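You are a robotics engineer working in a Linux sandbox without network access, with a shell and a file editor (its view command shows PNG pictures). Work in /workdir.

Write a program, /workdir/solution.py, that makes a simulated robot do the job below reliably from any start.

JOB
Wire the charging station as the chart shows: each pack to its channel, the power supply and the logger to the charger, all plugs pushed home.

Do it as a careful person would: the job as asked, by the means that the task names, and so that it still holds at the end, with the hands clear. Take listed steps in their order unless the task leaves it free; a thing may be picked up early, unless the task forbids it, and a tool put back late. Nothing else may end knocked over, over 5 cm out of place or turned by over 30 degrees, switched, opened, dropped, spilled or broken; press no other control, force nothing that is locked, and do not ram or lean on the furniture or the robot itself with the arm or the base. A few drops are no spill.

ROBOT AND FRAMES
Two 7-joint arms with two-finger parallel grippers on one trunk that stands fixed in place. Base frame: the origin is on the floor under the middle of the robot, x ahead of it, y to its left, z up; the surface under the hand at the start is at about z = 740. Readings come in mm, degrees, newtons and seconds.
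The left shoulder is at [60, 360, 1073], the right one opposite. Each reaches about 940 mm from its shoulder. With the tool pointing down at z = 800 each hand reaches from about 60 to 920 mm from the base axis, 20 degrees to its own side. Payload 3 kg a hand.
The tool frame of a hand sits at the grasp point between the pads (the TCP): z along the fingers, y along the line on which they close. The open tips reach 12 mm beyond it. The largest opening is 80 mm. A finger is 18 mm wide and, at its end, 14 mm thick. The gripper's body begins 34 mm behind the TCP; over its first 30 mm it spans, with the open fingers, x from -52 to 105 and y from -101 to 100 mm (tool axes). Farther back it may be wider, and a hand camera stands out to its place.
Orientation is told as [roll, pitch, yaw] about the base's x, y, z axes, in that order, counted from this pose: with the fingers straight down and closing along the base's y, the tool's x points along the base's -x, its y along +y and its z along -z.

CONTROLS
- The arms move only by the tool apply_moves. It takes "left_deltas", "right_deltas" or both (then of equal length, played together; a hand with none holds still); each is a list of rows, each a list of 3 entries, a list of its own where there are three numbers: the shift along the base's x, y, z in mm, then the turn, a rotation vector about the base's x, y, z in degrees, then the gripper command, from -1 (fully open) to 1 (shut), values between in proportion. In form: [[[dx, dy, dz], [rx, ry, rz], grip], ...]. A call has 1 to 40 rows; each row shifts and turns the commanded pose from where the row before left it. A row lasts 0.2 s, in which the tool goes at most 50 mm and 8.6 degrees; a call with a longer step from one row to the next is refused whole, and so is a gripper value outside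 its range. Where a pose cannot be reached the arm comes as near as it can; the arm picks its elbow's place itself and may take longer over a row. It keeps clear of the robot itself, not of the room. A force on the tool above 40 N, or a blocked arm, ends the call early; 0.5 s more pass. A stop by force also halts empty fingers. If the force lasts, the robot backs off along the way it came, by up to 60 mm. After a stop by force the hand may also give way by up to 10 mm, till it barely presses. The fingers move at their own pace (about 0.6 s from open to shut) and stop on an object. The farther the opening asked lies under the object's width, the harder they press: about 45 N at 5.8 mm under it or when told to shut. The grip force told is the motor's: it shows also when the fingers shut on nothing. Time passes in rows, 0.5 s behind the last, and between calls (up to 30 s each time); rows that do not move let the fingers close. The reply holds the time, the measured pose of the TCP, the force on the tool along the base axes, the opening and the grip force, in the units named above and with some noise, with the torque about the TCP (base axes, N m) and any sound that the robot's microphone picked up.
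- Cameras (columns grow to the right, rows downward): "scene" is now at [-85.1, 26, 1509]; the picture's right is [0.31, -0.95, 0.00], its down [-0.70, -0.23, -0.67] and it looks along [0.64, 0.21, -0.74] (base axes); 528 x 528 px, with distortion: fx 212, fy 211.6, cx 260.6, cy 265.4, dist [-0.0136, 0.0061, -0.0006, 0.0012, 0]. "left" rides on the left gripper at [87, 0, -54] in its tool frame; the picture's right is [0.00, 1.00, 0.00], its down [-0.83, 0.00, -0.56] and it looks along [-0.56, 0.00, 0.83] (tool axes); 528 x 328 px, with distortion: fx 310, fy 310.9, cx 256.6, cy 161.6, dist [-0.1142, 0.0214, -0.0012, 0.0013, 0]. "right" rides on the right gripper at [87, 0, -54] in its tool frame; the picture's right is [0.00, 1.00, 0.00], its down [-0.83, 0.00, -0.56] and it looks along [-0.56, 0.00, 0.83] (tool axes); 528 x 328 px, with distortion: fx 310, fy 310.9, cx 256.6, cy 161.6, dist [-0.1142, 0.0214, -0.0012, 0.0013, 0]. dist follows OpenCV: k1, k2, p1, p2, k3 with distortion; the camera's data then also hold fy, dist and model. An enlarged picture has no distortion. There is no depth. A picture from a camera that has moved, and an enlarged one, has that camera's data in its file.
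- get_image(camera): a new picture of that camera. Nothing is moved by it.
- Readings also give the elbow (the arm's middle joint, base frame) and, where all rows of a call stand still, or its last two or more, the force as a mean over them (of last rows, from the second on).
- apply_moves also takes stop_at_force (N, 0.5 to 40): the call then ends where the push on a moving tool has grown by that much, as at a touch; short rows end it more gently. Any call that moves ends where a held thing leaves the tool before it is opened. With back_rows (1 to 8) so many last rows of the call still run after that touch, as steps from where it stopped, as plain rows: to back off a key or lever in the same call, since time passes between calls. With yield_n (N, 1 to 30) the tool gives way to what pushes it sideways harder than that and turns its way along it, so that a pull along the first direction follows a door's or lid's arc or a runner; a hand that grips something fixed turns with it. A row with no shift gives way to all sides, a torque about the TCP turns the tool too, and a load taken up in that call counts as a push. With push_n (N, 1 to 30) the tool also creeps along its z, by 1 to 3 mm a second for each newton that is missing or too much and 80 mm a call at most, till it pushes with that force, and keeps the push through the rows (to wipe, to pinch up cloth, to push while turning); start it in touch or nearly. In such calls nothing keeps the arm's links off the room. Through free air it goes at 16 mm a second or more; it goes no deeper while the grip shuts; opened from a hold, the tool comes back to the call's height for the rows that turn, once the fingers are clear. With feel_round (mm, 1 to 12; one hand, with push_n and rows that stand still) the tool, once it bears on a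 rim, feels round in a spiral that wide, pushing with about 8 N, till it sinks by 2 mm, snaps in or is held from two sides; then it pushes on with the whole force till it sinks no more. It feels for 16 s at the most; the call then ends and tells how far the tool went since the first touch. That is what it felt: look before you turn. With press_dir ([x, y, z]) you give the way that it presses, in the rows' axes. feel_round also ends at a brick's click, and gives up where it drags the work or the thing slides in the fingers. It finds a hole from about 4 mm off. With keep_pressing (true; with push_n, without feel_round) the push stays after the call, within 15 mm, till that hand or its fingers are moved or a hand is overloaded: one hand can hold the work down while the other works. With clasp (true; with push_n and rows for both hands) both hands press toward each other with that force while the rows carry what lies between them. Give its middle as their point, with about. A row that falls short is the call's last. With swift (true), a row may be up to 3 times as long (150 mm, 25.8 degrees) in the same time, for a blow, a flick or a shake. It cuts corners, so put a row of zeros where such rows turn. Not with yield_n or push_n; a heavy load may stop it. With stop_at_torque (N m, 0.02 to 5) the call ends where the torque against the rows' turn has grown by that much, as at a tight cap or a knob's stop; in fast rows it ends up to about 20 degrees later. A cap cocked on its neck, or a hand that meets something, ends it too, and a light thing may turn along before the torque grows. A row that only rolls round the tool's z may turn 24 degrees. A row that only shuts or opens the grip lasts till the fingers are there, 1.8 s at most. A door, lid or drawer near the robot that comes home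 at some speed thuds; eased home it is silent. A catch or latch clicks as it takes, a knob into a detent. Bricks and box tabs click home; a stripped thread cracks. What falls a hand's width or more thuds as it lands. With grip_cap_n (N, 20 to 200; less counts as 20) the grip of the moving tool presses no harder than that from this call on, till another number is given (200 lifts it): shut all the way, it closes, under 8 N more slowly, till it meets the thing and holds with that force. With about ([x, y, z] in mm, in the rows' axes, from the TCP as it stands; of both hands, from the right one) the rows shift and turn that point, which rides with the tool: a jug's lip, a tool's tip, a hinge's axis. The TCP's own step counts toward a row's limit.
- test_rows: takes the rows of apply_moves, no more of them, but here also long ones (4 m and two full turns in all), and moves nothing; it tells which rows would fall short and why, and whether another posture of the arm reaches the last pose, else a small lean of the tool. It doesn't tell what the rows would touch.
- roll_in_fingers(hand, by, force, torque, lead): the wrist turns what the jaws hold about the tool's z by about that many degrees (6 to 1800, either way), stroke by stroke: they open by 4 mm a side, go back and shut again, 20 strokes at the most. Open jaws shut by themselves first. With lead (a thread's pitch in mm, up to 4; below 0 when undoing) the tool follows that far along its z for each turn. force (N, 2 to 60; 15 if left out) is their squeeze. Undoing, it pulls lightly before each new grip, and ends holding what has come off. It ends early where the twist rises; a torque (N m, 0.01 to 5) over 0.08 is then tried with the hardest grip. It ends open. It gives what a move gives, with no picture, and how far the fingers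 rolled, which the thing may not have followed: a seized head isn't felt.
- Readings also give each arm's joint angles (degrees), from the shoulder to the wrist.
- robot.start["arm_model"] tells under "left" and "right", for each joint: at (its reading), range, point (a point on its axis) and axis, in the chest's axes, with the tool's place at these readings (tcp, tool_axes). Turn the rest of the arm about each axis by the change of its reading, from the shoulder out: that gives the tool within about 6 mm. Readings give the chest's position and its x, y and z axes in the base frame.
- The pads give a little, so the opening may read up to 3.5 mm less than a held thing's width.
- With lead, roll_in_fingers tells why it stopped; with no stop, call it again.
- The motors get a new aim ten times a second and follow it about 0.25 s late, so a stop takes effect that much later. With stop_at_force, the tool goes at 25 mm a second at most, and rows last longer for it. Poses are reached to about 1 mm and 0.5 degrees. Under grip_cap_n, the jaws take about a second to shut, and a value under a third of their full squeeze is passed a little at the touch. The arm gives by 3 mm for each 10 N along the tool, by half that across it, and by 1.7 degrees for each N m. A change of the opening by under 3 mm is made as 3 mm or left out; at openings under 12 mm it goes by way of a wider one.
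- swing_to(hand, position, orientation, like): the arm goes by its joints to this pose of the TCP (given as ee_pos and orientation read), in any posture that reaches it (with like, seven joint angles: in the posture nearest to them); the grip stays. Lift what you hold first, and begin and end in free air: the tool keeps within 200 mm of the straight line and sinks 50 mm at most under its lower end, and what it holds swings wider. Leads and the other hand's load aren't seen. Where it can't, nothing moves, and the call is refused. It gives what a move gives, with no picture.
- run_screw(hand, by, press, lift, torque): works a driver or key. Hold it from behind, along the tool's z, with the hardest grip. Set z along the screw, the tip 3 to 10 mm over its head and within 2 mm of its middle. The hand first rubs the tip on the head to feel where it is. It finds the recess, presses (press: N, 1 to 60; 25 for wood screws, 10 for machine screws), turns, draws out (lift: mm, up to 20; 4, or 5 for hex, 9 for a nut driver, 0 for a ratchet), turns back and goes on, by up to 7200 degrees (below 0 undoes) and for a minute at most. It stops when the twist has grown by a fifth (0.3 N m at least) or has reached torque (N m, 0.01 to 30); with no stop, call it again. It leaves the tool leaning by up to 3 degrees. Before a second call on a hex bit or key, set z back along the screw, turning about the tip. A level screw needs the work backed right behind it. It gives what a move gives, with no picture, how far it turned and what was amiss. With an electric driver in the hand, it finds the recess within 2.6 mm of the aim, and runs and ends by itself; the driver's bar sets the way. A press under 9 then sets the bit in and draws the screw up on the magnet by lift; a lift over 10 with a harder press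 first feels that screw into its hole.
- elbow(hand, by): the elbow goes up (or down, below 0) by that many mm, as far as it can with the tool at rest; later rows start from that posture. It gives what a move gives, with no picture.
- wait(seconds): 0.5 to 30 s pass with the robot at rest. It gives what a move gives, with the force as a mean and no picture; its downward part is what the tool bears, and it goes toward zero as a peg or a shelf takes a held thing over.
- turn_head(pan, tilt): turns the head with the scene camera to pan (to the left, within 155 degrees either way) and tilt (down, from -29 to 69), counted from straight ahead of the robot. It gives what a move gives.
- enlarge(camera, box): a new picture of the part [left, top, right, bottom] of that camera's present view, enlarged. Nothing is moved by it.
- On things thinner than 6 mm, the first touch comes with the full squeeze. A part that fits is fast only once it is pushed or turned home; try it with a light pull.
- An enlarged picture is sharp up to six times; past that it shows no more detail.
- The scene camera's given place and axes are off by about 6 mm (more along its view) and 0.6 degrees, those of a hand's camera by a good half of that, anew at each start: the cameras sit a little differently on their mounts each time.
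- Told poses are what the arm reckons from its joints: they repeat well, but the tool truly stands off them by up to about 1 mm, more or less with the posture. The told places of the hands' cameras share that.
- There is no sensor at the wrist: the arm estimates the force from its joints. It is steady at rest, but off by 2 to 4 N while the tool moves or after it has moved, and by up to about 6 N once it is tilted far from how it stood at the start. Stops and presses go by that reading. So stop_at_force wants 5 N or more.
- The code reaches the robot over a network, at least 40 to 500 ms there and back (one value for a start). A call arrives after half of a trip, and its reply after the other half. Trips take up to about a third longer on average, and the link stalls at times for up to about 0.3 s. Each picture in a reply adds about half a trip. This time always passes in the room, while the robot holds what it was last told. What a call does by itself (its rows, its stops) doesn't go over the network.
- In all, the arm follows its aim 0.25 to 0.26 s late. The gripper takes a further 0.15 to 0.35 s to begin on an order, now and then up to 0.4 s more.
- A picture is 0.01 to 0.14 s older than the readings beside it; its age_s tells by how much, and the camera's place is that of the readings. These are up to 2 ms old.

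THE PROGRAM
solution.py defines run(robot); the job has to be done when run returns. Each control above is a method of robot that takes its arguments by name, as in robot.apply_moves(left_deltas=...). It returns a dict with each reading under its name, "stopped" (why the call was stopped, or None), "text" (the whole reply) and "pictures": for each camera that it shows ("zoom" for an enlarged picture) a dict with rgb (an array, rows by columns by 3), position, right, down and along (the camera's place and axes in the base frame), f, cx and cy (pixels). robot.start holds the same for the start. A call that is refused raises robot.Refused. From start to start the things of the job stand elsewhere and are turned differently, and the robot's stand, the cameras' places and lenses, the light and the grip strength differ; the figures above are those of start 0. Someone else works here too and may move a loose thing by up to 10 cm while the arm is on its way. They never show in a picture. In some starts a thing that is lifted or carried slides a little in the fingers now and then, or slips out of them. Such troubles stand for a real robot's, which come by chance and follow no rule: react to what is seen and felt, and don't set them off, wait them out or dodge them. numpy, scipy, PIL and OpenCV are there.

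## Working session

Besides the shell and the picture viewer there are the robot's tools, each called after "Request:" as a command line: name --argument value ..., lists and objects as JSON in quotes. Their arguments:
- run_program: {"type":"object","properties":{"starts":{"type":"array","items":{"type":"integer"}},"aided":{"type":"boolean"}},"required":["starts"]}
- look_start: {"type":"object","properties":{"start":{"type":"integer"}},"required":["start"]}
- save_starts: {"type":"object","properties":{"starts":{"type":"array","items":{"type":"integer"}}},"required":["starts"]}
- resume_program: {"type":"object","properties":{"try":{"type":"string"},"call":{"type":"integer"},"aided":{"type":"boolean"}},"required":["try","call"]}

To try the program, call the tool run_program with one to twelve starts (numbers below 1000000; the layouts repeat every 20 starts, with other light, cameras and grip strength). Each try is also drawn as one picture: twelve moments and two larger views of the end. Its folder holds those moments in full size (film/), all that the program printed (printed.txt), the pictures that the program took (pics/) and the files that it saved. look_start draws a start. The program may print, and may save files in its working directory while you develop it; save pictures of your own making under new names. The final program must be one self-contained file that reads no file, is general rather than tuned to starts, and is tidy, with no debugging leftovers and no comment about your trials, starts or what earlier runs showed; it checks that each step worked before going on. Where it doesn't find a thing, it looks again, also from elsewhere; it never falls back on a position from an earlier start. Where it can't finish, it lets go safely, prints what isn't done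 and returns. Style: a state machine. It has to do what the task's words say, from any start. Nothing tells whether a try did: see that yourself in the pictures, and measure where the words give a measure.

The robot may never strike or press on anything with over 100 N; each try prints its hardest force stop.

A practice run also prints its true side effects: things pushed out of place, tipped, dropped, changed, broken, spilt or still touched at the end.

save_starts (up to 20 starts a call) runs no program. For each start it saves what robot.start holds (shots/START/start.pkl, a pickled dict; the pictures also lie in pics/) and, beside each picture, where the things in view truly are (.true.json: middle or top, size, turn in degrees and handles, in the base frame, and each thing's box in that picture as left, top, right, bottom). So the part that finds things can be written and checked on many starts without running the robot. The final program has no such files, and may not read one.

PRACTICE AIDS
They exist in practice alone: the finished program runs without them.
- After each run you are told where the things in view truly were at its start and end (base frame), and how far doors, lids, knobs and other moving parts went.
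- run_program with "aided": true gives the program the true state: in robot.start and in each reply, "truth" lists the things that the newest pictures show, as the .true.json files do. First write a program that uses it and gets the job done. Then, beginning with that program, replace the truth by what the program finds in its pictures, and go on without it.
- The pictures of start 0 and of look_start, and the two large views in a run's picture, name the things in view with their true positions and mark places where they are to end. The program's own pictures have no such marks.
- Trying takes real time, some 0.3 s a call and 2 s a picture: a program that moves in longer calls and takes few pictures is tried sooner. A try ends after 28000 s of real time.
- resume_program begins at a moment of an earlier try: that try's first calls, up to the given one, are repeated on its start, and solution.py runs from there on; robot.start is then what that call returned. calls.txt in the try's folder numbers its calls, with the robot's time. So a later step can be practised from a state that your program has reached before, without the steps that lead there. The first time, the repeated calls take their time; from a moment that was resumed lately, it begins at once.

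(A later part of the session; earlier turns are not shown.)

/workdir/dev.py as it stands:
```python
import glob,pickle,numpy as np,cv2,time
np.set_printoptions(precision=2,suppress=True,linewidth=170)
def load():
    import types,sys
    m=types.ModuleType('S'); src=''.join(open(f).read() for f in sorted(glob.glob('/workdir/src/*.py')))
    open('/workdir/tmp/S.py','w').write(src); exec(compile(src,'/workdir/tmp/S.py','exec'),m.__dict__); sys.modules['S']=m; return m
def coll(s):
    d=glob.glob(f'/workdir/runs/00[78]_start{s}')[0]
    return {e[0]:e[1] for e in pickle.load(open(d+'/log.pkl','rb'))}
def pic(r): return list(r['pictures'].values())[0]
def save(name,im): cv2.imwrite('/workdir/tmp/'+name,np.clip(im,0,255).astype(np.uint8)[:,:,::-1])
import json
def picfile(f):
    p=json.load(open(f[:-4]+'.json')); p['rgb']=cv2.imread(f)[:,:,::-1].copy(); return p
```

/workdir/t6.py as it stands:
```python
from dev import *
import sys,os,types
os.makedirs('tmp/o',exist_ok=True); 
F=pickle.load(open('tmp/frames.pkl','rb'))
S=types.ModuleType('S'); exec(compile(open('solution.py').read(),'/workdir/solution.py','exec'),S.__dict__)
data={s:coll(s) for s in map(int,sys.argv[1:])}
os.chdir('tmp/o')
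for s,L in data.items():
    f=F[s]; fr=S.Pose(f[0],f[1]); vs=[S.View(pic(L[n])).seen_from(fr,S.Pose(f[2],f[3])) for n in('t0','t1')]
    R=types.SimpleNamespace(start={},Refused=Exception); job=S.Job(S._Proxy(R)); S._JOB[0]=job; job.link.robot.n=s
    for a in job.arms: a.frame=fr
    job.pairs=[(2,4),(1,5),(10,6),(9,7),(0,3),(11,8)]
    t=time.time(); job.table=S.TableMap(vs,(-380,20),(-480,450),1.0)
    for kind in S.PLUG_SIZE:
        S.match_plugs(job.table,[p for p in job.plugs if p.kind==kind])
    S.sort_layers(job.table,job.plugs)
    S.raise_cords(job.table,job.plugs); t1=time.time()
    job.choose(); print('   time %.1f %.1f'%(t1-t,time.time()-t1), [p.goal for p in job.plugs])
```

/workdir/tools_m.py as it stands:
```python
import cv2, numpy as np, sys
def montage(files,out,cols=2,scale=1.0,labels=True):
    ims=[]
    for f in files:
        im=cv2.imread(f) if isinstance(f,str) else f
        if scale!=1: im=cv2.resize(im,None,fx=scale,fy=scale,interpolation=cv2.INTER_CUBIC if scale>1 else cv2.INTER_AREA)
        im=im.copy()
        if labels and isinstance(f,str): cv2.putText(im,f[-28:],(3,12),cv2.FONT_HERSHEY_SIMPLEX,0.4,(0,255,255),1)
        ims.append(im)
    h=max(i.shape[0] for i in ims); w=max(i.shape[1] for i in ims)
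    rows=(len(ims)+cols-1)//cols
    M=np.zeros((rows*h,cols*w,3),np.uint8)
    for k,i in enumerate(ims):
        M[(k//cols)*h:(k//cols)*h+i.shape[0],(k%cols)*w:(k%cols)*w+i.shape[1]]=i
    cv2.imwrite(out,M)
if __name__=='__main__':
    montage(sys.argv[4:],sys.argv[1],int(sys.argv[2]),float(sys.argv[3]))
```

```bash
cd /workdir && sed -i "s/^data={s:coll/S.Arm.park = lambda s: None\ndata={s:coll/" t6.py && time python3 t6.py $(seq 20 39) 2>&1 | tail -30; grep -E "rank|->|time" tmp/o/log.txt
```

```text
   time 2.3 0.3 [4, None, None, None, None, None, None, None, 0, 3, None, None]
   time 2.3 0.3 [None, None, None, None, None, None, 10, 6, None, None, 11, None]
   time 2.3 0.4 [None, None, None, None, None, None, 10, 6, 3, 0, None, None]
   time 2.3 0.3 [None, None, None, None, 5, 1, None, None, None, None, None, None]
   time 2.3 0.3 [None, None, None, None, None, None, 4, None, None, None, 8, 11]
   time 2.3 0.4 [None, None, None, None, None, None, 4, 2, None, None, 11, 8]
   time 2.5 0.3 [None, None, None, None, None, None, None, None, None, None, 8, 11]
   time 2.3 0.4 [2, 4, None, None, 7, None, None, None, None, None, None, 8]
   time 2.3 0.3 [None, None, None, None, None, None, None, None, 0, 3, None, None]
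   time 2.3 0.3 [4, 2, None, None, None, None, None, None, None, None, None, None]
   time 2.4 0.5 [None, None, None, None, 6, 10, None, None, 0, None, None, None]
   time 2.4 0.3 [None, None, None, None, None, None, 9, 7, None, None, None, None]
   time 2.4 0.3 [7, 9, None, None, None, None, None, None, None, None, None, None]
   time 2.5 0.3 [None, None, None, None, None, None, None, None, None, None, 8, 11]
   time 2.4 0.3 [None, None, None, None, None, None, None, None, 0, 3, None, None]
   time 2.6 0.4 [5, 1, None, None, None, None, None, None, None, None, None, None]
   time 2.6 0.3 [None, None, None, 4, None, None, None, None, None, None, 8, 11]
   time 2.5 0.3 [None, None, 1, 5, None, None, None, None, None, None, None, None]
   time 2.6 0.3 [None, None, 6, 10, None, None, None, None, None, None, None, None]
   time 2.5 0.3 [None, None, None, None, None, None, 4, 2, None, None, None, None]
    rank 0a>4:63.2 4a>0:63.9 3a>9:66.3 4b>3:70.5 0b>1:71.1 1b>4:72.6
    -> 4a black PLUG_IN goal 0 left cost 0.3 [-46.3  20.2  14.9] yaw 14 tilt 15 open 27   
    rank 5a>11:66.4 3a>10:66.4 0a>1:68.8 4b>0:70.5 0b>4:70.7 3b>7:71.1
    -> 3a yellow PLUG_IN goal 10 right cost 0.0 [-110.8 -192.4   14.9] yaw -13 tilt 15 open 29   
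    rank 3a>10:55.8 3b>6:55.8 4b>0:55.8 2b>4:56.2 2a>2:56.5 0a>1:59.0
    -> 4b black PLUG_IN goal 0 left cost 0.0 [-134.1   66.5   14.9] yaw 22 tilt 15 open 24   
    rank 2a>5:55.0 2b>1:55.0 1a>9:55.0 5b>11:58.1 1b>7:58.4 0b>5:61.8
    -> 2b yellow PLUG_IN goal 1 left cost 0.0 [-134.   155.3   14.9] yaw -1 tilt 15 open 29   
    rank 3a>4:69.2 5b>11:69.2 2b>10:69.8 3b>2:70.6 0a>5:72.3 2a>6:72.7
    -> 5b white PLUG_IN goal 11 right cost 0.0 [-96.2 -79.4  14.9] yaw -33 tilt 15 open 29   
    rank 3a>4:53.5 3b>2:53.5 5a>11:53.5 1b>5:56.0 2a>9:60.5 2b>7:63.9
    -> 5a white PLUG_IN goal 11 right cost 0.0 [-48.9 -88.7  14.9] yaw 1 tilt 15 open 29   
    rank 5b>11:68.2 1b>4:68.4 0a>9:68.9 4a>0:69.5 0b>7:69.8 4b>3:70.0
    -> 5b white PLUG_IN goal 11 right cost 0.0 [-113.5  -58.4   14.9] yaw -20 tilt 15 open 29   
    rank 2a>7:55.6 0a>2:55.6 5b>8:56.3 0b>4:56.9 4a>0:57.1 5a>11:62.1
    -> 0a yellow PLUG_IN goal 2 left cost 2.2 [-28.8 163.2  17.4] yaw -21 tilt 21 open 32  SLIDE 
    rank 4a>0:59.6 5b>11:59.6 0a>1:60.3 2a>9:60.8 2b>7:61.6 0b>5:62.3
    -> 4a black PLUG_IN goal 0 left cost 0.0 [-66.8  96.9  14.9] yaw 7 tilt 15 open 24   
    rank 0a>4:64.1 4b>0:65.2 1a>4:66.3 1b>2:66.3 5b>11:67.6 3b>9:68.8
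    -> 0a yellow PLUG_IN goal 4 left cost 0.0 [-73.4 241.4  14.9] yaw -18 tilt 15 open 29   
    rank 4a>0:80.7 2b>10:83.1 0b>7:84.5 4b>3:87.6 0a>10:87.7 2a>6:88.5
    -> 2b yellow PLUG_IN goal 10 right cost 0.3 [-142.7 -110.8   14.9] yaw -1 tilt 15 open 29   
    rank 3a>9:64.6 1a>4:65.1 1b>1:65.4 3b>6:66.1 4a>0:67.5 4b>3:74.6
    -> 3a yellow PLUG_IN goal 9 right cost 0.0 [-156.8 -145.5   14.9] yaw -27 tilt 15 open 29   
    rank 0a>7:68.3 1a>1:68.7 1b>5:68.7 0b>9:71.0 5b>11:71.0 2a>10:75.1
    -> 0a yellow PLUG_IN goal 7 left cost 0.4 [ -42.8 -123.2   14.9] yaw 6 tilt 15 open 29   
    rank 5a>8:51.8 5b>11:51.8 4a>0:51.8 3a>7:52.3 0a>4:52.9 3b>9:56.1
    -> 5a white PLUG_IN goal 8 left cost 0.0 [ -63.4 -118.3   14.9] yaw 14 tilt 15 open 29   
    rank 4a>0:56.7 1b>10:56.7 2a>1:59.8 2b>5:61.5 5b>11:64.1 5a>8:66.8
    -> 4a black PLUG_IN goal 0 left cost 0.0 [-56.9  94.9  14.9] yaw -12 tilt 15 open 24   
    rank 0a>5:67.6 0b>1:67.6 1a>7:67.6 1b>10:67.8 4a>0:73.4 5a>11:73.5
    -> 0b yellow PLUG_IN goal 1 left cost 0.0 [-131.4  163.4   14.9] yaw 32 tilt 15 open 29   
    rank 5b>11:59.3 1b>4:59.5 2b>7:60.2 1a>2:62.4 4b>0:64.9 5a>8:67.3
    -> 5b white PLUG_IN goal 11 right cost 1.5 [-24.8 -48.8  16.4] yaw 3 tilt 21 open 29  SLIDE 
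    rank 1a>1:44.6 1b>5:44.6 5a>11:44.6 0b>5:49.6 3b>10:56.0 2a>10:56.0
    -> 1a yellow PLUG_IN goal 1 left cost 0.0 [-86.9 166.8  14.9] yaw 7 tilt 15 open 29   
    rank 1a>6:69.3 1b>10:69.3 5b>11:71.1 3a>1:73.5 3b>4:73.9 2a>5:80.9
    -> 1a yellow PLUG_IN goal 6 left cost 0.0 [-140.5 -134.1   14.9] yaw 34 tilt 15 open 29   
    rank 3a>4:51.0 3b>2:51.0 4a>0:57.6 5b>11:59.6 0b>5:61.8 1b>9:64.1
    -> 3a yellow PLUG_IN goal 4 left cost 0.0 [-142.2  138.1   14.9] yaw 6 tilt 15 open 29   
real	0m55.292s
user	0m54.423s
sys	0m0.626s
```

```bash
cd /workdir && python3 tools_m.py tmp/m.png 2 0.9 tmp/o/d020_survey.jpg tmp/o/d022_survey.jpg tmp/o/d025_survey.jpg tmp/o/d030_survey.jpg && echo ok
```

```text
ok
```

View /workdir/tmp/m.png

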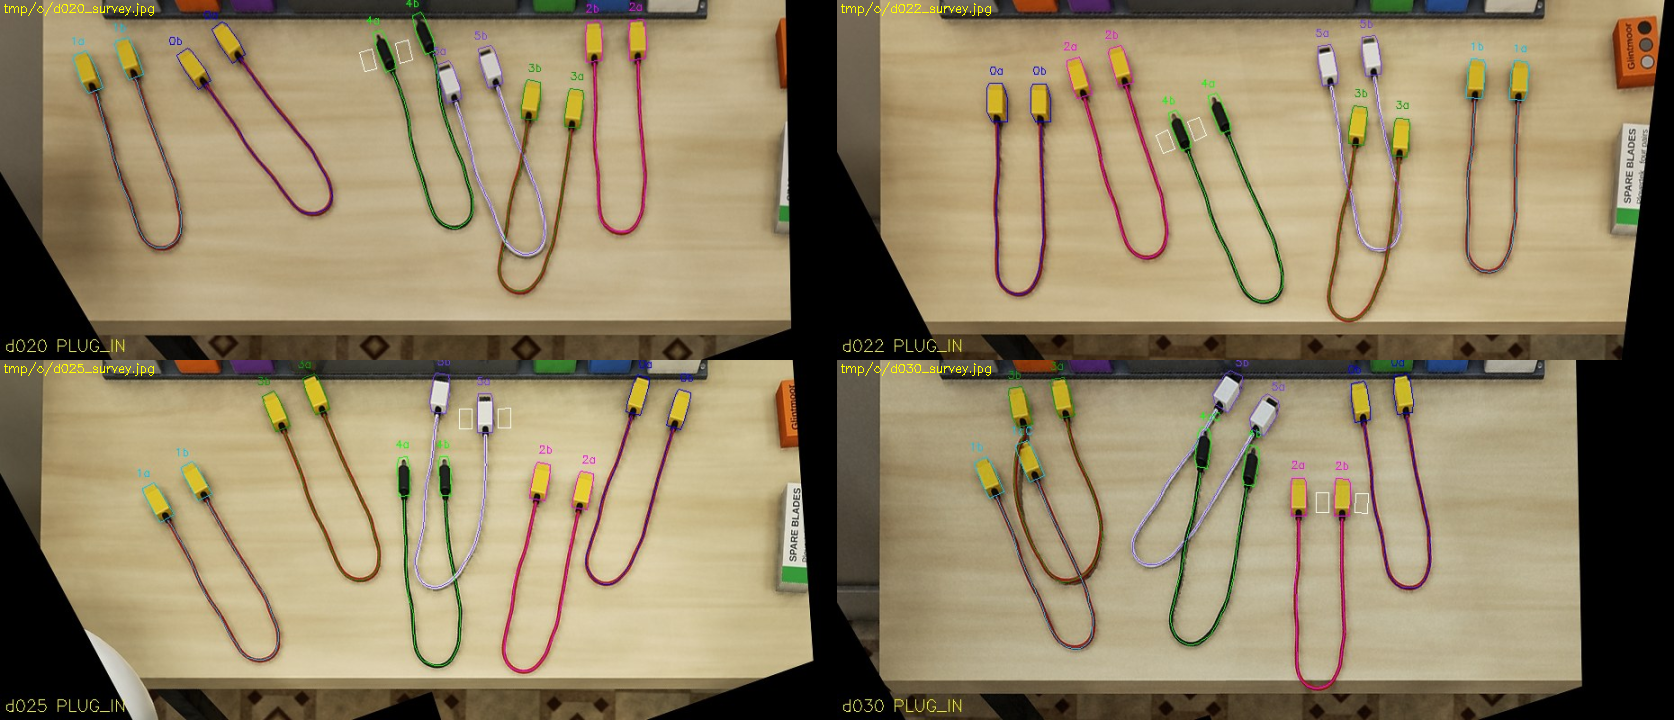

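Request:
run_program --starts '[40,41,42,43,44,46,47,50]' --aided true

```text
start 40: the program ran to its end; ended at 725 s after 328 calls; force stops 1, the hardest at 40 N; side effects: none; picture: runs/013_start40/film.png
truly, at the start (base frame, mm): black power lead middle [603.0, 141.0, 743.0]; black power plug middle [709.0, 198.0, 746.0], turned -67.0 degrees; black power plug middle [728.0, 154.0, 746.0], turned -67.0 degrees; red charging lead middle [580.0, 466.0, 743.0]; yellow charging plug middle [687.0, 526.0, 746.0], turned -72.0 degrees; yellow charging plug middle [702.0, 480.0, 746.0], turned -72.0 degrees; red charging lead middle [608.0, 318.0, 743.0]; yellow charging plug middle [690.0, 409.0, 746.0], turned -53.0 degrees; yellow charging plug middle [719.0, 370.0, 746.0], turned -53.0 degrees; red charging lead middle [532.0, 33.0, 743.0]; yellow charging plug middle [655.0, 35.0, 746.0], turned -99.0 degrees; yellow charging plug middle [646.0, -12.0, 746.0], turned -98.0 degrees; red charging lead middle [600.0, -63.0, 743.0]; yellow charging plug middle [719.0, -34.0, 746.0], turned -88.0 degrees; yellow charging plug middle [721.0, -82.0, 746.0], turned -88.0 degrees; white data lead middle [569.0, 63.0, 744.0]
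truly, at the end (base frame, mm): black power lead middle [634.0, 354.0, 756.0]; black power plug middle [742.0, 470.0, 772.0], turned -90.0 degrees; black power plug middle [742.0, 275.0, 772.0], turned -90.0 degrees; red charging lead middle [623.0, 285.0, 759.0]; yellow charging plug middle [741.0, 340.0, 772.0], turned -90.0 degrees; yellow charging plug middle [741.0, 235.0, 772.0], turned -90.0 degrees; red charging lead middle [635.0, 309.0, 757.0]; yellow charging plug middle [741.0, 400.0, 772.0], turned -90.0 degrees; yellow charging plug middle [741.0, 195.0, 772.0], turned -90.0 degrees; red charging lead middle [599.0, 43.0, 758.0]; yellow charging plug middle [615.0, 99.0, 753.0], turned 137.0 degrees; yellow charging plug middle [741.0, 10.0, 772.0], turned -90.0 degrees; red charging lead middle [634.0, 46.0, 758.0]; yellow charging plug middle [741.0, 155.0, 772.0], turned -90.0 degrees; yellow charging plug middle [741.0, -50.0, 772.0], turned -90.0 degrees; white data lead middle [638.0, 4.0, 759.0]
Not done: no plug is home in channel 4

start 41: the program ran to its end; ended at 869 s after 440 calls; force stops 0; side effects: none; picture: runs/013_start41/film.png
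truly, at the start (base frame, mm): black power lead middle [603.0, 318.0, 745.0]; black power plug middle [722.0, 286.0, 746.0], turned -116.0 degrees; black power plug middle [699.0, 241.0, 746.0], turned -118.0 degrees; red charging lead middle [543.0, 492.0, 743.0]; yellow charging plug middle [666.0, 485.0, 746.0], turned -104.0 degrees; yellow charging plug middle [654.0, 438.0, 746.0], turned -104.0 degrees; red charging lead middle [643.0, 313.0, 743.0]; yellow charging plug middle [749.0, 375.0, 746.0], turned -71.0 degrees; yellow charging plug middle [764.0, 330.0, 746.0], turned -70.0 degrees; red charging lead middle [584.0, 32.0, 743.0]; yellow charging plug middle [706.0, 28.0, 746.0], turned -103.0 degrees; yellow charging plug middle [696.0, -19.0, 746.0], turned -103.0 degrees; red charging lead middle [615.0, -128.0, 743.0]; yellow charging plug middle [731.0, -90.0, 746.0], turned -83.0 degrees; yellow charging plug middle [737.0, -137.0, 746.0], turned -83.0 degrees; white data lead middle [657.0, 144.0, 743.0]
truly, at the end (base frame, mm): black power lead middle [722.0, 343.0, 756.0]; black power plug middle [792.0, 275.0, 772.0], turned 90.0 degrees; red charging lead middle [673.0, 287.0, 756.0]; yellow charging plug middle [791.0, 340.0, 772.0], turned -90.0 degrees; yellow charging plug middle [791.0, 235.0, 772.0], turned -90.0 degrees; red charging lead middle [703.0, 320.0, 755.0]; yellow charging plug middle [791.0, 401.0, 772.0], turned -90.0 degrees; yellow charging plug middle [791.0, 195.0, 772.0], turned -90.0 degrees; red charging lead middle [682.0, 51.0, 755.0]; yellow charging plug middle [791.0, 155.0, 772.0], turned -90.0 degrees; yellow charging plug middle [791.0, -49.0, 772.0], turned -90.0 degrees; red charging lead middle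 [673.0, 64.0, 757.0]; yellow charging plug middle [791.0, 115.0, 772.0], turned -90.0 degrees; yellow charging plug middle [791.0, 10.0, 772.0], turned -90.0 degrees; white data lead middle [681.0, -22.0, 756.0]; white data plug middle [791.0, 75.0, 772.0], turned -90.0 degrees
All twelve plugs are home.

start 42: the program ran to its end; ended at 593 s after 325 calls; force stops 0; side effects: none; picture: runs/013_start42/film.png
truly, at the start (base frame, mm): black power lead middle [470.0, 127.0, 743.0]; black power plug middle [573.0, 195.0, 746.0], turned -68.0 degrees; black power plug middle [591.0, 150.0, 746.0], turned -68.0 degrees; red charging lead middle [483.0, 373.0, 743.0]; yellow charging plug middle [604.0, 396.0, 746.0], turned -91.0 degrees; yellow charging plug middle [603.0, 348.0, 746.0], turned -91.0 degrees; red charging lead middle [521.0, 249.0, 743.0]; yellow charging plug middle [631.0, 306.0, 746.0], turned -74.0 degrees; yellow charging plug middle [644.0, 260.0, 746.0], turned -74.0 degrees; red charging lead middle [452.0, -8.0, 745.0]; yellow charging plug middle [578.0, -4.0, 746.0], turned -98.0 degrees; yellow charging plug middle [565.0, -51.0, 746.0], turned -95.0 degrees; red charging lead middle [508.0, -152.0, 743.0]; yellow charging plug middle [630.0, -133.0, 746.0], turned -92.0 degrees; yellow charging plug middle [628.0, -181.0, 746.0], turned -92.0 degrees; white data lead middle [531.0, -16.0, 743.0]
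truly, at the end (base frame, mm): black power lead middle [588.0, 296.0, 757.0]; black power plug middle [692.0, 420.0, 772.0], turned -90.0 degrees; red charging lead middle [584.0, 257.0, 759.0]; yellow charging plug middle [691.0, 350.0, 772.0], turned -90.0 degrees; yellow charging plug middle [691.0, 145.0, 772.0], turned -90.0 degrees; red charging lead middle [574.0, 247.0, 754.0]; yellow charging plug middle [691.0, 290.0, 772.0], turned -90.0 degrees; yellow charging plug middle [691.0, 185.0, 772.0], turned -90.0 degrees; red charging lead middle [584.0, -11.0, 755.0]; yellow charging plug middle [691.0, 105.0, 772.0], turned -90.0 degrees; yellow charging plug middle [691.0, -100.0, 771.0], turned -90.0 degrees; red charging lead middle [573.0, 15.0, 756.0]; yellow charging plug middle [691.0, 65.0, 772.0], turned -90.0 degrees; yellow charging plug middle [691.0, -40.0, 772.0], turned -90.0 degrees; white data lead middle [589.0, -60.0, 755.0]; white data plug middle [691.0, 25.0, 772.0], turned -90.0 degrees
All twelve plugs are home.

start 43: the program ran to its end; ended at 587 s after 282 calls; force stops 0; side effects: none; picture: runs/013_start43/film.png
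truly, at the start (base frame, mm): black power lead middle [589.0, 189.0, 743.0]; black power plug middle [701.0, 244.0, 746.0], turned -80.0 degrees; black power plug middle [709.0, 197.0, 746.0], turned -80.0 degrees; red charging lead middle [527.0, 465.0, 743.0]; yellow charging plug middle [649.0, 448.0, 746.0], turned -109.0 degrees; yellow charging plug middle [633.0, 403.0, 746.0], turned -109.0 degrees; red charging lead middle [502.0, 262.0, 743.0]; yellow charging plug middle [624.0, 280.0, 746.0], turned -93.0 degrees; yellow charging plug middle [621.0, 232.0, 746.0], turned -93.0 degrees; red charging lead middle [489.0, -50.0, 743.0]; yellow charging plug middle [604.0, -8.0, 746.0], turned -81.0 degrees; yellow charging plug middle [611.0, -55.0, 746.0], turned -81.0 degrees; red charging lead middle [587.0, -102.0, 743.0]; yellow charging plug middle [713.0, -107.0, 746.0], turned -119.0 degrees; yellow charging plug middle [689.0, -149.0, 746.0], turned -119.0 degrees; white data lead middle [520.0, 73.0, 743.0]
truly, at the end (base frame, mm): black power lead middle [639.0, 312.0, 754.0]; black power plug middle [742.0, 420.0, 772.0], turned -90.0 degrees; black power plug middle [742.0, 225.0, 772.0], turned -90.0 degrees; red charging lead middle [623.0, 236.0, 756.0]; yellow charging plug middle [741.0, 185.0, 772.0], turned -90.0 degrees; red charging lead middle [634.0, 260.0, 756.0]; yellow charging plug middle [741.0, 145.0, 772.0], turned -90.0 degrees; red charging lead middle [623.0, 11.0, 755.0]; yellow charging plug middle [741.0, 65.0, 772.0], turned -90.0 degrees; yellow charging plug middle [741.0, -40.0, 772.0], turned -90.0 degrees; red charging lead middle [633.0, -7.0, 758.0]; yellow charging plug middle [741.0, 105.0, 772.0],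 turned -90.0 degrees; yellow charging plug middle [741.0, -100.0, 772.0], turned -90.0 degrees; white data lead middle [631.0, -74.0, 757.0]; white data plug middle [742.0, 25.0, 772.0], turned -90.0 degrees; white data plug middle [741.0, -170.0, 772.0], turned -90.0 degrees
All twelve plugs are home.

start 44: the program ran to its end; ended at 1010 s after 529 calls; force stops 1, the hardest at 40 N; side effects: none; picture: runs/013_start44/film.png
truly, at the start (base frame, mm): black power lead middle [481.0, 204.0, 743.0]; black power plug middle [597.0, 165.0, 746.0], turned -114.0 degrees; black power plug middle [575.0, 122.0, 746.0], turned -117.0 degrees; red charging lead middle [507.0, 438.0, 743.0]; yellow charging plug middle [630.0, 443.0, 746.0], turned -99.0 degrees; yellow charging plug middle [623.0, 396.0, 746.0], turned -99.0 degrees; red charging lead middle [548.0, 221.0, 744.0]; yellow charging plug middle [651.0, 288.0, 746.0], turned -69.0 degrees; yellow charging plug middle [668.0, 243.0, 746.0], turned -67.0 degrees; red charging lead middle [548.0, -15.0, 743.0]; yellow charging plug middle [670.0, -15.0, 746.0], turned -101.0 degrees; yellow charging plug middle [661.0, -62.0, 746.0], turned -101.0 degrees; red charging lead middle [445.0, -175.0, 743.0]; yellow charging plug middle [552.0, -115.0, 746.0], turned -72.0 degrees; yellow charging plug middle [567.0, -161.0, 746.0], turned -72.0 degrees; white data lead middle [517.0, 117.0, 743.0]
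truly, at the end (base frame, mm): black power lead middle [601.0, 322.0, 764.0]; black power plug middle [691.0, 420.0, 773.0], turned -87.0 degrees; black power plug middle [692.0, 225.0, 772.0], turned -90.0 degrees; red charging lead middle [589.0, 254.0, 755.0]; yellow charging plug middle [691.0, 290.0, 772.0], turned -90.0 degrees; yellow charging plug middle [691.0, 145.0, 771.0], turned -90.0 degrees; red charging lead middle [591.0, 304.0, 756.0]; yellow charging plug middle [691.0, 350.0, 772.0], turned -90.0 degrees; yellow charging plug middle [691.0, 185.0, 772.0], turned -90.0 degrees; red charging lead middle [591.0, -16.0, 757.0]; yellow charging plug middle [691.0, 105.0, 772.0], turned -90.0 degrees; yellow charging plug middle [691.0, -100.0, 772.0], turned -90.0 degrees; red charging lead middle [573.0, 14.0, 758.0]; yellow charging plug middle [691.0, 65.0, 772.0], turned -90.0 degrees; yellow charging plug middle [691.0, -40.0, 772.0], turned -90.0 degrees; white data lead middle [581.0, -67.0, 755.0]
truly, parts that move: teal mailer left front ear turns from 90 (shut) to 0 (open) degrees: -0 at the start, -0 to -0 on the way, -0 at the end
All twelve plugs are home.

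start 46: the program ran to its end; ended at 549 s after 292 calls; force stops 0; side effects: none; picture: runs/013_start46/film.png
truly, at the start (base frame, mm): black power lead middle [504.0, 250.0, 749.0]; black power plug middle [620.0, 282.0, 746.0], turned -87.0 degrees; black power plug middle [622.0, 233.0, 746.0], turned -88.0 degrees; red charging lead middle [435.0, 344.0, 744.0]; yellow charging plug middle [531.0, 420.0, 746.0], turned -62.0 degrees; yellow charging plug middle [554.0, 377.0, 746.0], turned -65.0 degrees; red charging lead middle [439.0, 274.0, 743.0]; yellow charging plug middle [559.0, 281.0, 746.0], turned -97.0 degrees; yellow charging plug middle [557.0, 236.0, 746.0], turned -97.0 degrees; red charging lead middle [514.0, -68.0, 744.0]; yellow charging plug middle [612.0, 4.0, 746.0], turned -68.0 degrees; yellow charging plug middle [630.0, -40.0, 746.0], turned -68.0 degrees; red charging lead middle [414.0, -32.0, 743.0]; yellow charging plug middle [536.0, -41.0, 746.0], turned -106.0 degrees; yellow charging plug middle [524.0, -87.0, 746.0], turned -106.0 degrees; white data lead middle [439.0, 130.0, 743.0]
truly, at the end (base frame, mm): black power lead middle [547.0, 292.0, 761.0]; black power plug middle [642.0, 420.0, 772.0], turned -90.0 degrees; black power plug middle [642.0, 225.0, 772.0], turned -89.0 degrees; red charging lead middle [534.0, 254.0, 757.0]; yellow charging plug middle [641.0, 350.0, 772.0], turned -90.0 degrees; yellow charging plug middle [641.0, 145.0, 772.0], turned -90.0 degrees; red charging lead middle [523.0, 237.0, 755.0]; yellow charging plug middle [641.0, 290.0, 772.0], turned -90.0 degrees; yellow charging plug middle [641.0, 185.0, 772.0], turned -90.0 degrees; red charging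 lead middle [530.0, -13.0, 756.0]; yellow charging plug middle [641.0, 65.0, 772.0], turned -90.0 degrees; yellow charging plug middle [641.0, -40.0, 772.0], turned -90.0 degrees; red charging lead middle [534.0, -6.0, 757.0]; yellow charging plug middle [641.0, 105.0, 772.0], turned -90.0 degrees; yellow charging plug middle [641.0, -100.0, 772.0], turned -90.0 degrees; white data lead middle [538.0, -46.0, 759.0]
All twelve plugs are home.

start 47: the program ran to its end; ended at 759 s after 344 calls; force stops 0; side effects: none; picture: runs/013_start47/film.png
truly, at the start (base frame, mm): black power lead middle [503.0, 149.0, 743.0]; black power plug middle [623.0, 175.0, 746.0], turned -89.0 degrees; black power plug middle [624.0, 127.0, 746.0], turned -89.0 degrees; red charging lead middle [498.0, 364.0, 743.0]; yellow charging plug middle [615.0, 405.0, 746.0], turned -85.0 degrees; yellow charging plug middle [619.0, 355.0, 746.0], turned -84.0 degrees; red charging lead middle [560.0, 325.0, 744.0]; yellow charging plug middle [677.0, 285.0, 746.0], turned -121.0 degrees; yellow charging plug middle [652.0, 244.0, 746.0], turned -121.0 degrees; red charging lead middle [452.0, -19.0, 743.0]; yellow charging plug middle [575.0, -15.0, 746.0], turned -100.0 degrees; yellow charging plug middle [567.0, -62.0, 746.0], turned -100.0 degrees; red charging lead middle [516.0, -147.0, 743.0]; yellow charging plug middle [631.0, -102.0, 746.0], turned -80.0 degrees; yellow charging plug middle [639.0, -149.0, 746.0], turned -80.0 degrees; white data lead middle [567.0, 9.0, 743.0]
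truly, at the end (base frame, mm): black power lead middle [587.0, 299.0, 756.0]; black power plug middle [692.0, 420.0, 772.0], turned -90.0 degrees; black power plug middle [692.0, 225.0, 772.0], turned -90.0 degrees; red charging lead middle [584.0, 260.0, 759.0]; yellow charging plug middle [691.0, 350.0, 772.0], turned -90.0 degrees; yellow charging plug middle [691.0, 145.0, 772.0], turned -90.0 degrees; red charging lead middle [573.0, 240.0, 754.0]; yellow charging plug middle [691.0, 290.0, 771.0], turned -90.0 degrees; yellow charging plug middle [691.0, 185.0, 772.0], turned -90.0 degrees; red charging lead middle [574.0, 13.0, 755.0]; yellow charging plug middle [691.0, 65.0, 772.0], turned -90.0 degrees; yellow charging plug middle [691.0, -40.0, 772.0], turned -90.0 degrees; red charging lead middle [582.0, 3.0, 759.0]; yellow charging plug middle [691.0, 105.0, 772.0], turned -90.0 degrees; yellow charging plug middle [691.0, -100.0, 772.0], turned -90.0 degrees; white data lead middle [586.0, -58.0, 755.0]
All twelve plugs are home.

start 50: the program ran to its end; ended at 721 s after 310 calls; force stops 0; side effects: none; picture: runs/013_start50/film.png
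truly, at the start (base frame, mm): black power lead middle [490.0, 165.0, 744.0]; black power plug middle [619.0, 167.0, 746.0], turned -99.0 degrees; black power plug middle [599.0, 115.0, 746.0], turned -101.0 degrees; red charging lead middle [485.0, 336.0, 743.0]; yellow charging plug middle [586.0, 405.0, 746.0], turned -67.0 degrees; yellow charging plug middle [605.0, 361.0, 746.0], turned -67.0 degrees; red charging lead middle [554.0, 327.0, 746.0]; yellow charging plug middle [665.0, 370.0, 746.0], turned -79.0 degrees; yellow charging plug middle [674.0, 323.0, 746.0], turned -79.0 degrees; red charging lead middle [444.0, 39.0, 743.0]; yellow charging plug middle [564.0, 62.0, 746.0], turned -90.0 degrees; yellow charging plug middle [564.0, 14.0, 746.0], turned -90.0 degrees; red charging lead middle [555.0, -50.0, 743.0]; yellow charging plug middle [670.0, -6.0, 746.0], turned -80.0 degrees; yellow charging plug middle [678.0, -53.0, 746.0], turned -80.0 degrees; white data lead middle [568.0, 186.0, 743.0]
truly, at the end (base frame, mm): black power lead middle [591.0, 292.0, 759.0]; black power plug middle [692.0, 225.0, 772.0], turned -90.0 degrees; red charging lead middle [583.0, 257.0, 758.0]; yellow charging plug middle [691.0, 350.0, 772.0], turned -90.0 degrees; yellow charging plug middle [691.0, 145.0, 772.0], turned -90.0 degrees; red charging lead middle [577.0, 253.0, 757.0]; yellow charging plug middle [691.0, 290.0, 772.0], turned -90.0 degrees; yellow charging plug middle [691.0, 185.0, 772.0], turned -90.0 degrees; red charging lead middle [582.0, 2.0, 758.0]; yellow charging plug middle [691.0, 105.0, 772.0], turned -90.0 degrees; yellow charging plug middle [691.0, -100.0, 772.0], turned -90.0 degrees; red charging lead middle [577.0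, -5.0, 756.0]; yellow charging plug middle [691.0, 65.0, 772.0], turned -90.0 degrees; yellow charging plug middle [691.0, -40.0, 772.0], turned -90.0 degrees; white data lead middle [583.0, -58.0, 758.0]; white data plug middle [691.0, 25.0, 772.0], turned -90.0 degrees
All twelve plugs are home.
```

```bash
cd /workdir; for s in 40 41 44; do echo == $s; python3 show.py 013_$s; done
```

```text
== 40
c8 4a b PLUG_IN>0 l 0.6 |ok
c37 4b b PLUG_IN>3 l 0.0 |ok
c50 0a y PLUG_IN>5 l 1.1 |ok
c63 0b y PLUG_IN>1 l 2.9 |ok
c76 3b y PLUG_IN>9 l 2.6 |ok
c89 3a y PULL>7 l 10.8
c101 1b y PULL>4 l 9.0
c113 1b y PLUG_IN>4 l 4.0 |ok
c126 1a y PLUG_IN>2 l 0.0 |ok
c139 5a w SHIFT>11 l 17.0 |laydown
c149 5a w PLUG_IN>11 r 0.0 |ok
c174 5b w PLUG_IN>8 l 0.0 |ok
c187 3a y PLUG_IN>7 l 15.0 SLIDE |APPROACH: the yellow plug is not where it was
c192 3a y PLUG_IN>7 l 13.5 SLIDE |APPROACH: the yellow plug is not where it was
c197 3a y PULL>7 r 15.6 |PINCH: the fingers did not get a clean hold of the yellow lead
c206 3a y SHIFT>7 l 14.9 SLIDE |APPROACH: the yellow plug is not where it was
c211 3a y PLUG_IN>7 l 16.0 SLIDE |APPROACH: the yellow plug is not where it was
c216 2b y PLUG_IN>6 l 1.0 |ok
c229 2a y PULL>10 r 10.9
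c241 2a y PULL>10 r 11.8
c252 2a y PLUG_IN>10 r 1.1 SLIDE |ok
c266 3a y PULL>7 l 19.4 |PINCH: the fingers did not get a clean hold of the yellow lead
c275 3a y PULL>7 l 20.8
c287 3a y PLUG_IN>7 l 10.3 SLIDE |laydown
c298 3a y SHIFT>7 l 12.6 |laydown
c308 3a y SHIFT>7 l 16.7 |laydown
c318
c320
c323
c326
c328 |Not done: no plug is home in channel 4
== 41
c8 1b y PLUG_IN>10 r 0.0 |feel |ok
c34 5a w PLUG_IN>11 r 4.7 |ok
c47 1a y PULL>6 l 8.4
c75 5b w SHIFT>8 l 12.9 |laydown
c85 1a y SHIFT>6 l 13.3 |laydown
c95 5b w PLUG_IN>8 l 0.0 |feel |ok
c109 1a y PLUG_IN>6 l 0.0 |ok
c122 2a y PLUG_IN>1 l 0.0 |ok
c135 2b y PLUG_IN>5 l 1.1 |ok
c148 4a b PLUG_IN>0 l 1.3 |ok
c161 0b y PLUG_IN>4 l 0.0 |ok
c174 0a y PLUG_IN>2 l 0.0 |ok
c187 3b y PULL>7 r 9.1
c199 3b y PLUG_IN>7 l 2.2 SLIDE |ok
c213 3a y PULL>9 r 11.6 |PINCH: the fingers did not get a clean hold of the yellow lead
c224 3a y PULL>9 r 15.4 |APPROACH: the cord of the yellow plug is not where it was
c229 4b b PULL>3 l 17.5 |APPROACH: the cord of the black plug is not where it was
c234 4b b PULL>3 l 21.3 |PINCH: the fingers did not get a clean hold of the black lead
c245 (unseen 4b) 3a y PULL>9 r 19.0 |PINCH: the fingers did not get a clean hold of the yellow lead
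c256 (unseen 4b) 3a y PLUG_IN>9 r 6.4 |feel |ok
c270 4b b PULL>3 l 24.6 |PINCH: the fingers did not get a clean hold of the black lead
c281 4b b PULL>3 l 20.8 |PINCH: the fingers did not get a clean hold of the black lead
c292 4b b PULL>3 l 27.3 |PINCH: the fingers did not get a clean hold of the black lead
c303 4b b PULL>3 l 30.2 |PINCH: the fingers did not get a clean hold of the black lead
c314 4b b PULL>3 l 36.9 |APPROACH: the cord of the black plug is not where it was
c319 4b b PULL>3 l 39.9 |APPROACH: the cord of the black plug is not where it was
c324 4b b PULL>3 l 38.9
c335 4b b PULL>3 l 38.4 |PINCH: the fingers did not get a clean hold of the black lead
c346 4b b PULL>3 l 43.4 |PINCH: the fingers did not get a clean hold of the black lead
c357 4b b PLUG_IN>3 l 1.5 |ok
c370 - w SECURE>11 r 0
c376 - y SECURE>10 r 0
c382 - y SECURE>9 l 0
c389 - w SECURE>8 l 0
c395 - y SECURE>7 l 0
c401 - y SECURE>6 l 0
c407 - y SECURE>5 l 0
c413 - y SECURE>4 l 0
c419 - y SECURE>2 l 0
c425 - y SECURE>1 l 0
c431 - b SECURE>0 l 0
c440 - b SECURE>0 l 0 |All twelve plugs are home.
== 44
c8 5a w PLUG_IN>11 r 0.0 |ok
c35 5b w PLUG_IN>8 l 0.3 |ok
c64 1b y PLUG_IN>1 l 0.3 |ok
c77 1a y PLUG_IN>5 l 3.6 |ok
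c90 2a y PLUG_IN>4 l 0.0 |ok
c103 2b y PLUG_IN>2 l 0.4 |ok
c116 3b y PLUG_IN>10 r 0.0 |ok
c129 3a y PLUG_IN>6 l 5.8 |ok
c142 0b y PULL>7 r 8.4
c154 0b y PLUG_IN>7 l 0.0 |ok
c167 0a y PLUG_IN>9 r 6.2 |ok
c180 4b b PULL>0 l 16.0 |PINCH: the fingers did not get a clean hold of the black lead
c191 4b b PULL>0 l 18.8 |APPROACH: the cord of the black plug is not where it was
c196 4a b PLUG_IN>3 l 0.0 |ok
c209 4b b PULL>0 l 19.8 |PINCH: the fingers did not get a clean hold of the black lead
c220 4b b PULL>0 l 26.8 |PINCH: the fingers did not get a clean hold of the black lead
c231 4b b PULL>0 l 28.7 |PINCH: the fingers did not get a clean hold of the black lead
c242 4b b PULL>0 l 32.0 |PINCH: the fingers did not get a clean hold of the black lead
c253 4b b PULL>0 l 34.4 |POP@c264
c266 2a y PRESS>4 l 0.0 |PRESS: a yellow plug has come out
c273 1a y PRESS>5 l 0.0 |PRESS: a yellow plug has come out
c280 2b y PRESS>2 l 0.0 |PRESS: a yellow plug has come out
c287 1a y PLUG_IN>5 l 7.6 |ok
c300 2b y PULL>2 l 8.0 |APPROACH: the cord of the yellow plug is not where it was
c305 2a y PLUG_IN>4 l 9.3 |ok
c318 2b y PULL>2 l 14.4 |PINCH: the fingers did not get a clean hold of the yellow lead
c329 2b y PULL>2 l 16.3 |PINCH: the fingers did not get a clean hold of the yellow lead
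c340 2b y PULL>2 l 19.0 |PINCH: the fingers did not get a clean hold of the yellow lead
c351 2b y PULL>2 l 20.8 |POP@c358 |POP@c361
c363 1b y PRESS>1 l 0.0 |PRESS: a yellow plug has come out
c370 2a y PRESS>4 l 0.0 |PRESS: a yellow plug has come out
c377 1b y PLUG_IN>1 l 1.1 |ok
c390 2b y PULL>2 l 20.1 |PINCH: something is in the way of the yellow plug
c397 2b y PLUG_IN>2 l 3.3 SLIDE |ok
c411 4b b SHIFT>0 l 26.7 |laydown
c421 2a y PULL>4 l 7.7
c432 2a y PLUG_IN>4 l 6.3 |ok
c445 4b b PLUG_IN>0 l 1.2 |ok
c459 - w SECURE>11 r 0
c465 - y SECURE>10 r 0
c471 - y SECURE>9 r 0
c477 - w SECURE>8 r 0
c483 - y SECURE>7 r 0
c489 - y SECURE>6 r 0
c495 - y SECURE>5 l 0
c502 - y SECURE>4 l 0
c508 - b SECURE>3 l 0
c514 - y SECURE>2 l 0
c520 - y SECURE>1 l 0
c529 - y SECURE>1 l 0 |All twelve plugs are home.
```

```bash
cd /workdir && for s in 42 43 46 47 50; do echo == $s; python3 show.py 013_$s | grep -v SECURE; done; ls runs/013_start41 | head -100 | tr '\n' ' '
```

```text
== 42
c16 4a b PLUG_IN>0 l 0.0 |ok
c45 4b b PLUG_IN>3 l 0.0 |ok
c58 3b y PLUG_IN>6 l 2.6 |ok
c71 3a y PLUG_IN>10 r 0.0 |ok
c98 5a w PLUG_IN>11 r 0.0 |ok
c111 5b w PLUG_IN>8 l 1.5 SLIDE |ok
c125 1b y PLUG_IN>4 l 5.7 |feel |ok
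c139 1a y PLUG_IN>2 l 0.6 SLIDE |ok
c153 0b y PLUG_IN>5 l 1.7 |ok
c166 0a y PULL>1 l 12.3
c180 0a y PLUG_IN>1 l 0.0 |ok
c193 2b y PULL>7 r 8.3
c205 2b y PLUG_IN>7 l 5.0 SLIDE |laydown
c218 2b y PLUG_IN>7 l 3.1 |ok
c231 2a y PULL>9 r 8.1
c242 2a y PLUG_IN>9 r 0.0 |ok
== 43
c8 1b y PLUG_IN>1 l 0.0 |ok
c37 1a y PLUG_IN>5 l 1.7 |ok
c50 4a b PLUG_IN>0 l 0.0 |ok
c63 4b b PLUG_IN>3 l 6.2 SLIDE |ok
c77 0a y PLUG_IN>4 l 0.0 |ok
c90 0b y PLUG_IN>2 l 0.0 |ok
c103 3a y PLUG_IN>9 r 2.6 |ok
c128 5b w PULL>11 l 9.0
c140 3b y PLUG_IN>7 l 0.0 |ok
c153 2a y PLUG_IN>6 l 2.2 |TAKE: something is in the way of the yellow plug
c160 2a y PLUG_IN>6 l 6.5 |ok
c173 2b y PLUG_IN>10 r 2.6 |ok
c186 5b w PLUG_IN>11 r 1.5 |ok
c199 5a w PLUG_IN>8 l 0.0 |ok
== 46
c8 5b w PLUG_IN>11 r 0.0 |ok
c35 5a w PLUG_IN>8 l 0.0 |ok
c64 0b y PLUG_IN>4 l 2.6 |ok
c77 4a b PLUG_IN>0 l 0.3 |feel |ok
c91 0a y PLUG_IN>2 l 0.0 |ok
c104 4b b PULL>3 l 8.5
c116 4b b PLUG_IN>3 l 0.0 |ok
c129 2a y PLUG_IN>10 r 2.2 |ok
c142 2b y PLUG_IN>6 l 3.7 |ok
c155 1b y PLUG_IN>9 r 0.6 SLIDE |ok
c169 1a y PULL>7 l 11.2
c183 1a y PLUG_IN>7 l 4.2 SLIDE |ok
c197 3a y PLUG_IN>5 l 5.5 |ok
c210 3b y PLUG_IN>1 l 0.0 |ok
== 47
c8 5a w PLUG_IN>8 l 0.8 |ok
c37 1a y PLUG_IN>7 l 0.0 |ok
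c50 5b w PLUG_IN>11 r 0.0 |ok
c77 1b y PULL>9 r 8.7 |POP@c86
c88 5a w PRESS>8 l 0.0 |PRESS: a white plug has come out
c95 5a w PLUG_IN>8 l 2.6 |APPROACH: the white plug is not where it was
c100 5a w PLUG_IN>8 l 6.3 |APPROACH: the white plug is not where it was
c105 1b y PULL>9 l 11.1
c117 5a w PLUG_IN>8 l 6.5 |ok
c130 1b y PLUG_IN>9 r 0.1 |ok
c143 2b y PLUG_IN>2 l 2.2 SLIDE |ok
c157 4a b PLUG_IN>0 l 0.0 |ok
c170 2a y PLUG_IN>4 l 0.0 |ok
c183 4b b PLUG_IN>3 l 0.0 |ok
c196 3b y PLUG_IN>6 l 1.5 |ok
c209 3a y PULL>10 r 14.7
c223 3a y PLUG_IN>10 r 8.3 |ok
c236 0b y PLUG_IN>5 l 6.9 |ok
c249 0a y PULL>1 l 9.9
c261 0a y PLUG_IN>1 l 0.0 |ok
== 50
c8 1a y PLUG_IN>10 r 0.4 |ok
c35 4a b PULL>0 l 11.4
c62 4a b SHIFT>0 l 11.0 |laydown
c72 4a b PLUG_IN>0 l 0.0 |ok
c85 4b b PLUG_IN>3 l 1.3 |ok
c98 5a w PLUG_IN>11 r 3.5 |ok
c111 5b w PLUG_IN>8 l 0.6 |ok
c124 1b y PLUG_IN>6 l 0.0 |ok
c137 0a y PLUG_IN>4 l 0.3 |ok
c150 0b y PLUG_IN>2 l 0.0 |ok
c163 3b y PLUG_IN>5 l 6.8 |ok
c176 3a y PLUG_IN>1 l 1.4 |ok
c189 2a y PULL>7 r 8.1
c201 2a y PLUG_IN>7 l 0.4 |ok
c214 2b y PULL>9 r 8.8
c226 2b y PLUG_IN>9 r 2.3 SLIDE |ok
calls.txt d008_survey.jpg d022_near.jpg d026_gauge.jpg d034_survey.jpg d036_near.jpg d040_gauge.jpg d047_survey.jpg d075_survey.jpg d077_near.jpg d085_survey.jpg d087_near.jpg d095_survey.jpg d097_near.jpg d101_gauge.jpg d109_survey.jpg d111_near.jpg d115_gauge.jpg d122_survey.jpg d124_near.jpg d128_gauge.jpg d135_survey.jpg d137_near.jpg d141_gauge.jpg d148_survey.jpg d150_near.jpg d154_gauge.jpg d161_survey.jpg d163_near.jpg d167_gauge.jpg d174_survey.jpg d176_near.jpg d180_gauge.jpg d187_survey.jpg d199_survey.jpg d201_near.jpg d206_gauge.jpg d213_survey.jpg d224_survey.jpg d229_survey.jpg d234_survey.jpg d245_survey.jpg d256_survey.jpg d258_near.jpg d262_gauge.jpg d270_survey.jpg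 d281_survey.jpg d292_survey.jpg d303_survey.jpg d314_survey.jpg d319_survey.jpg d324_survey.jpg d335_survey.jpg d346_survey.jpg d357_survey.jpg d359_near.jpg d363_gauge.jpg film film.png log.txt pics printed.txt solution.py states.pkl 
```

```bash
cd /workdir && python3 show.py 013_40 76 89 101 139 187 216 266 308
```

```text
(no output)
```

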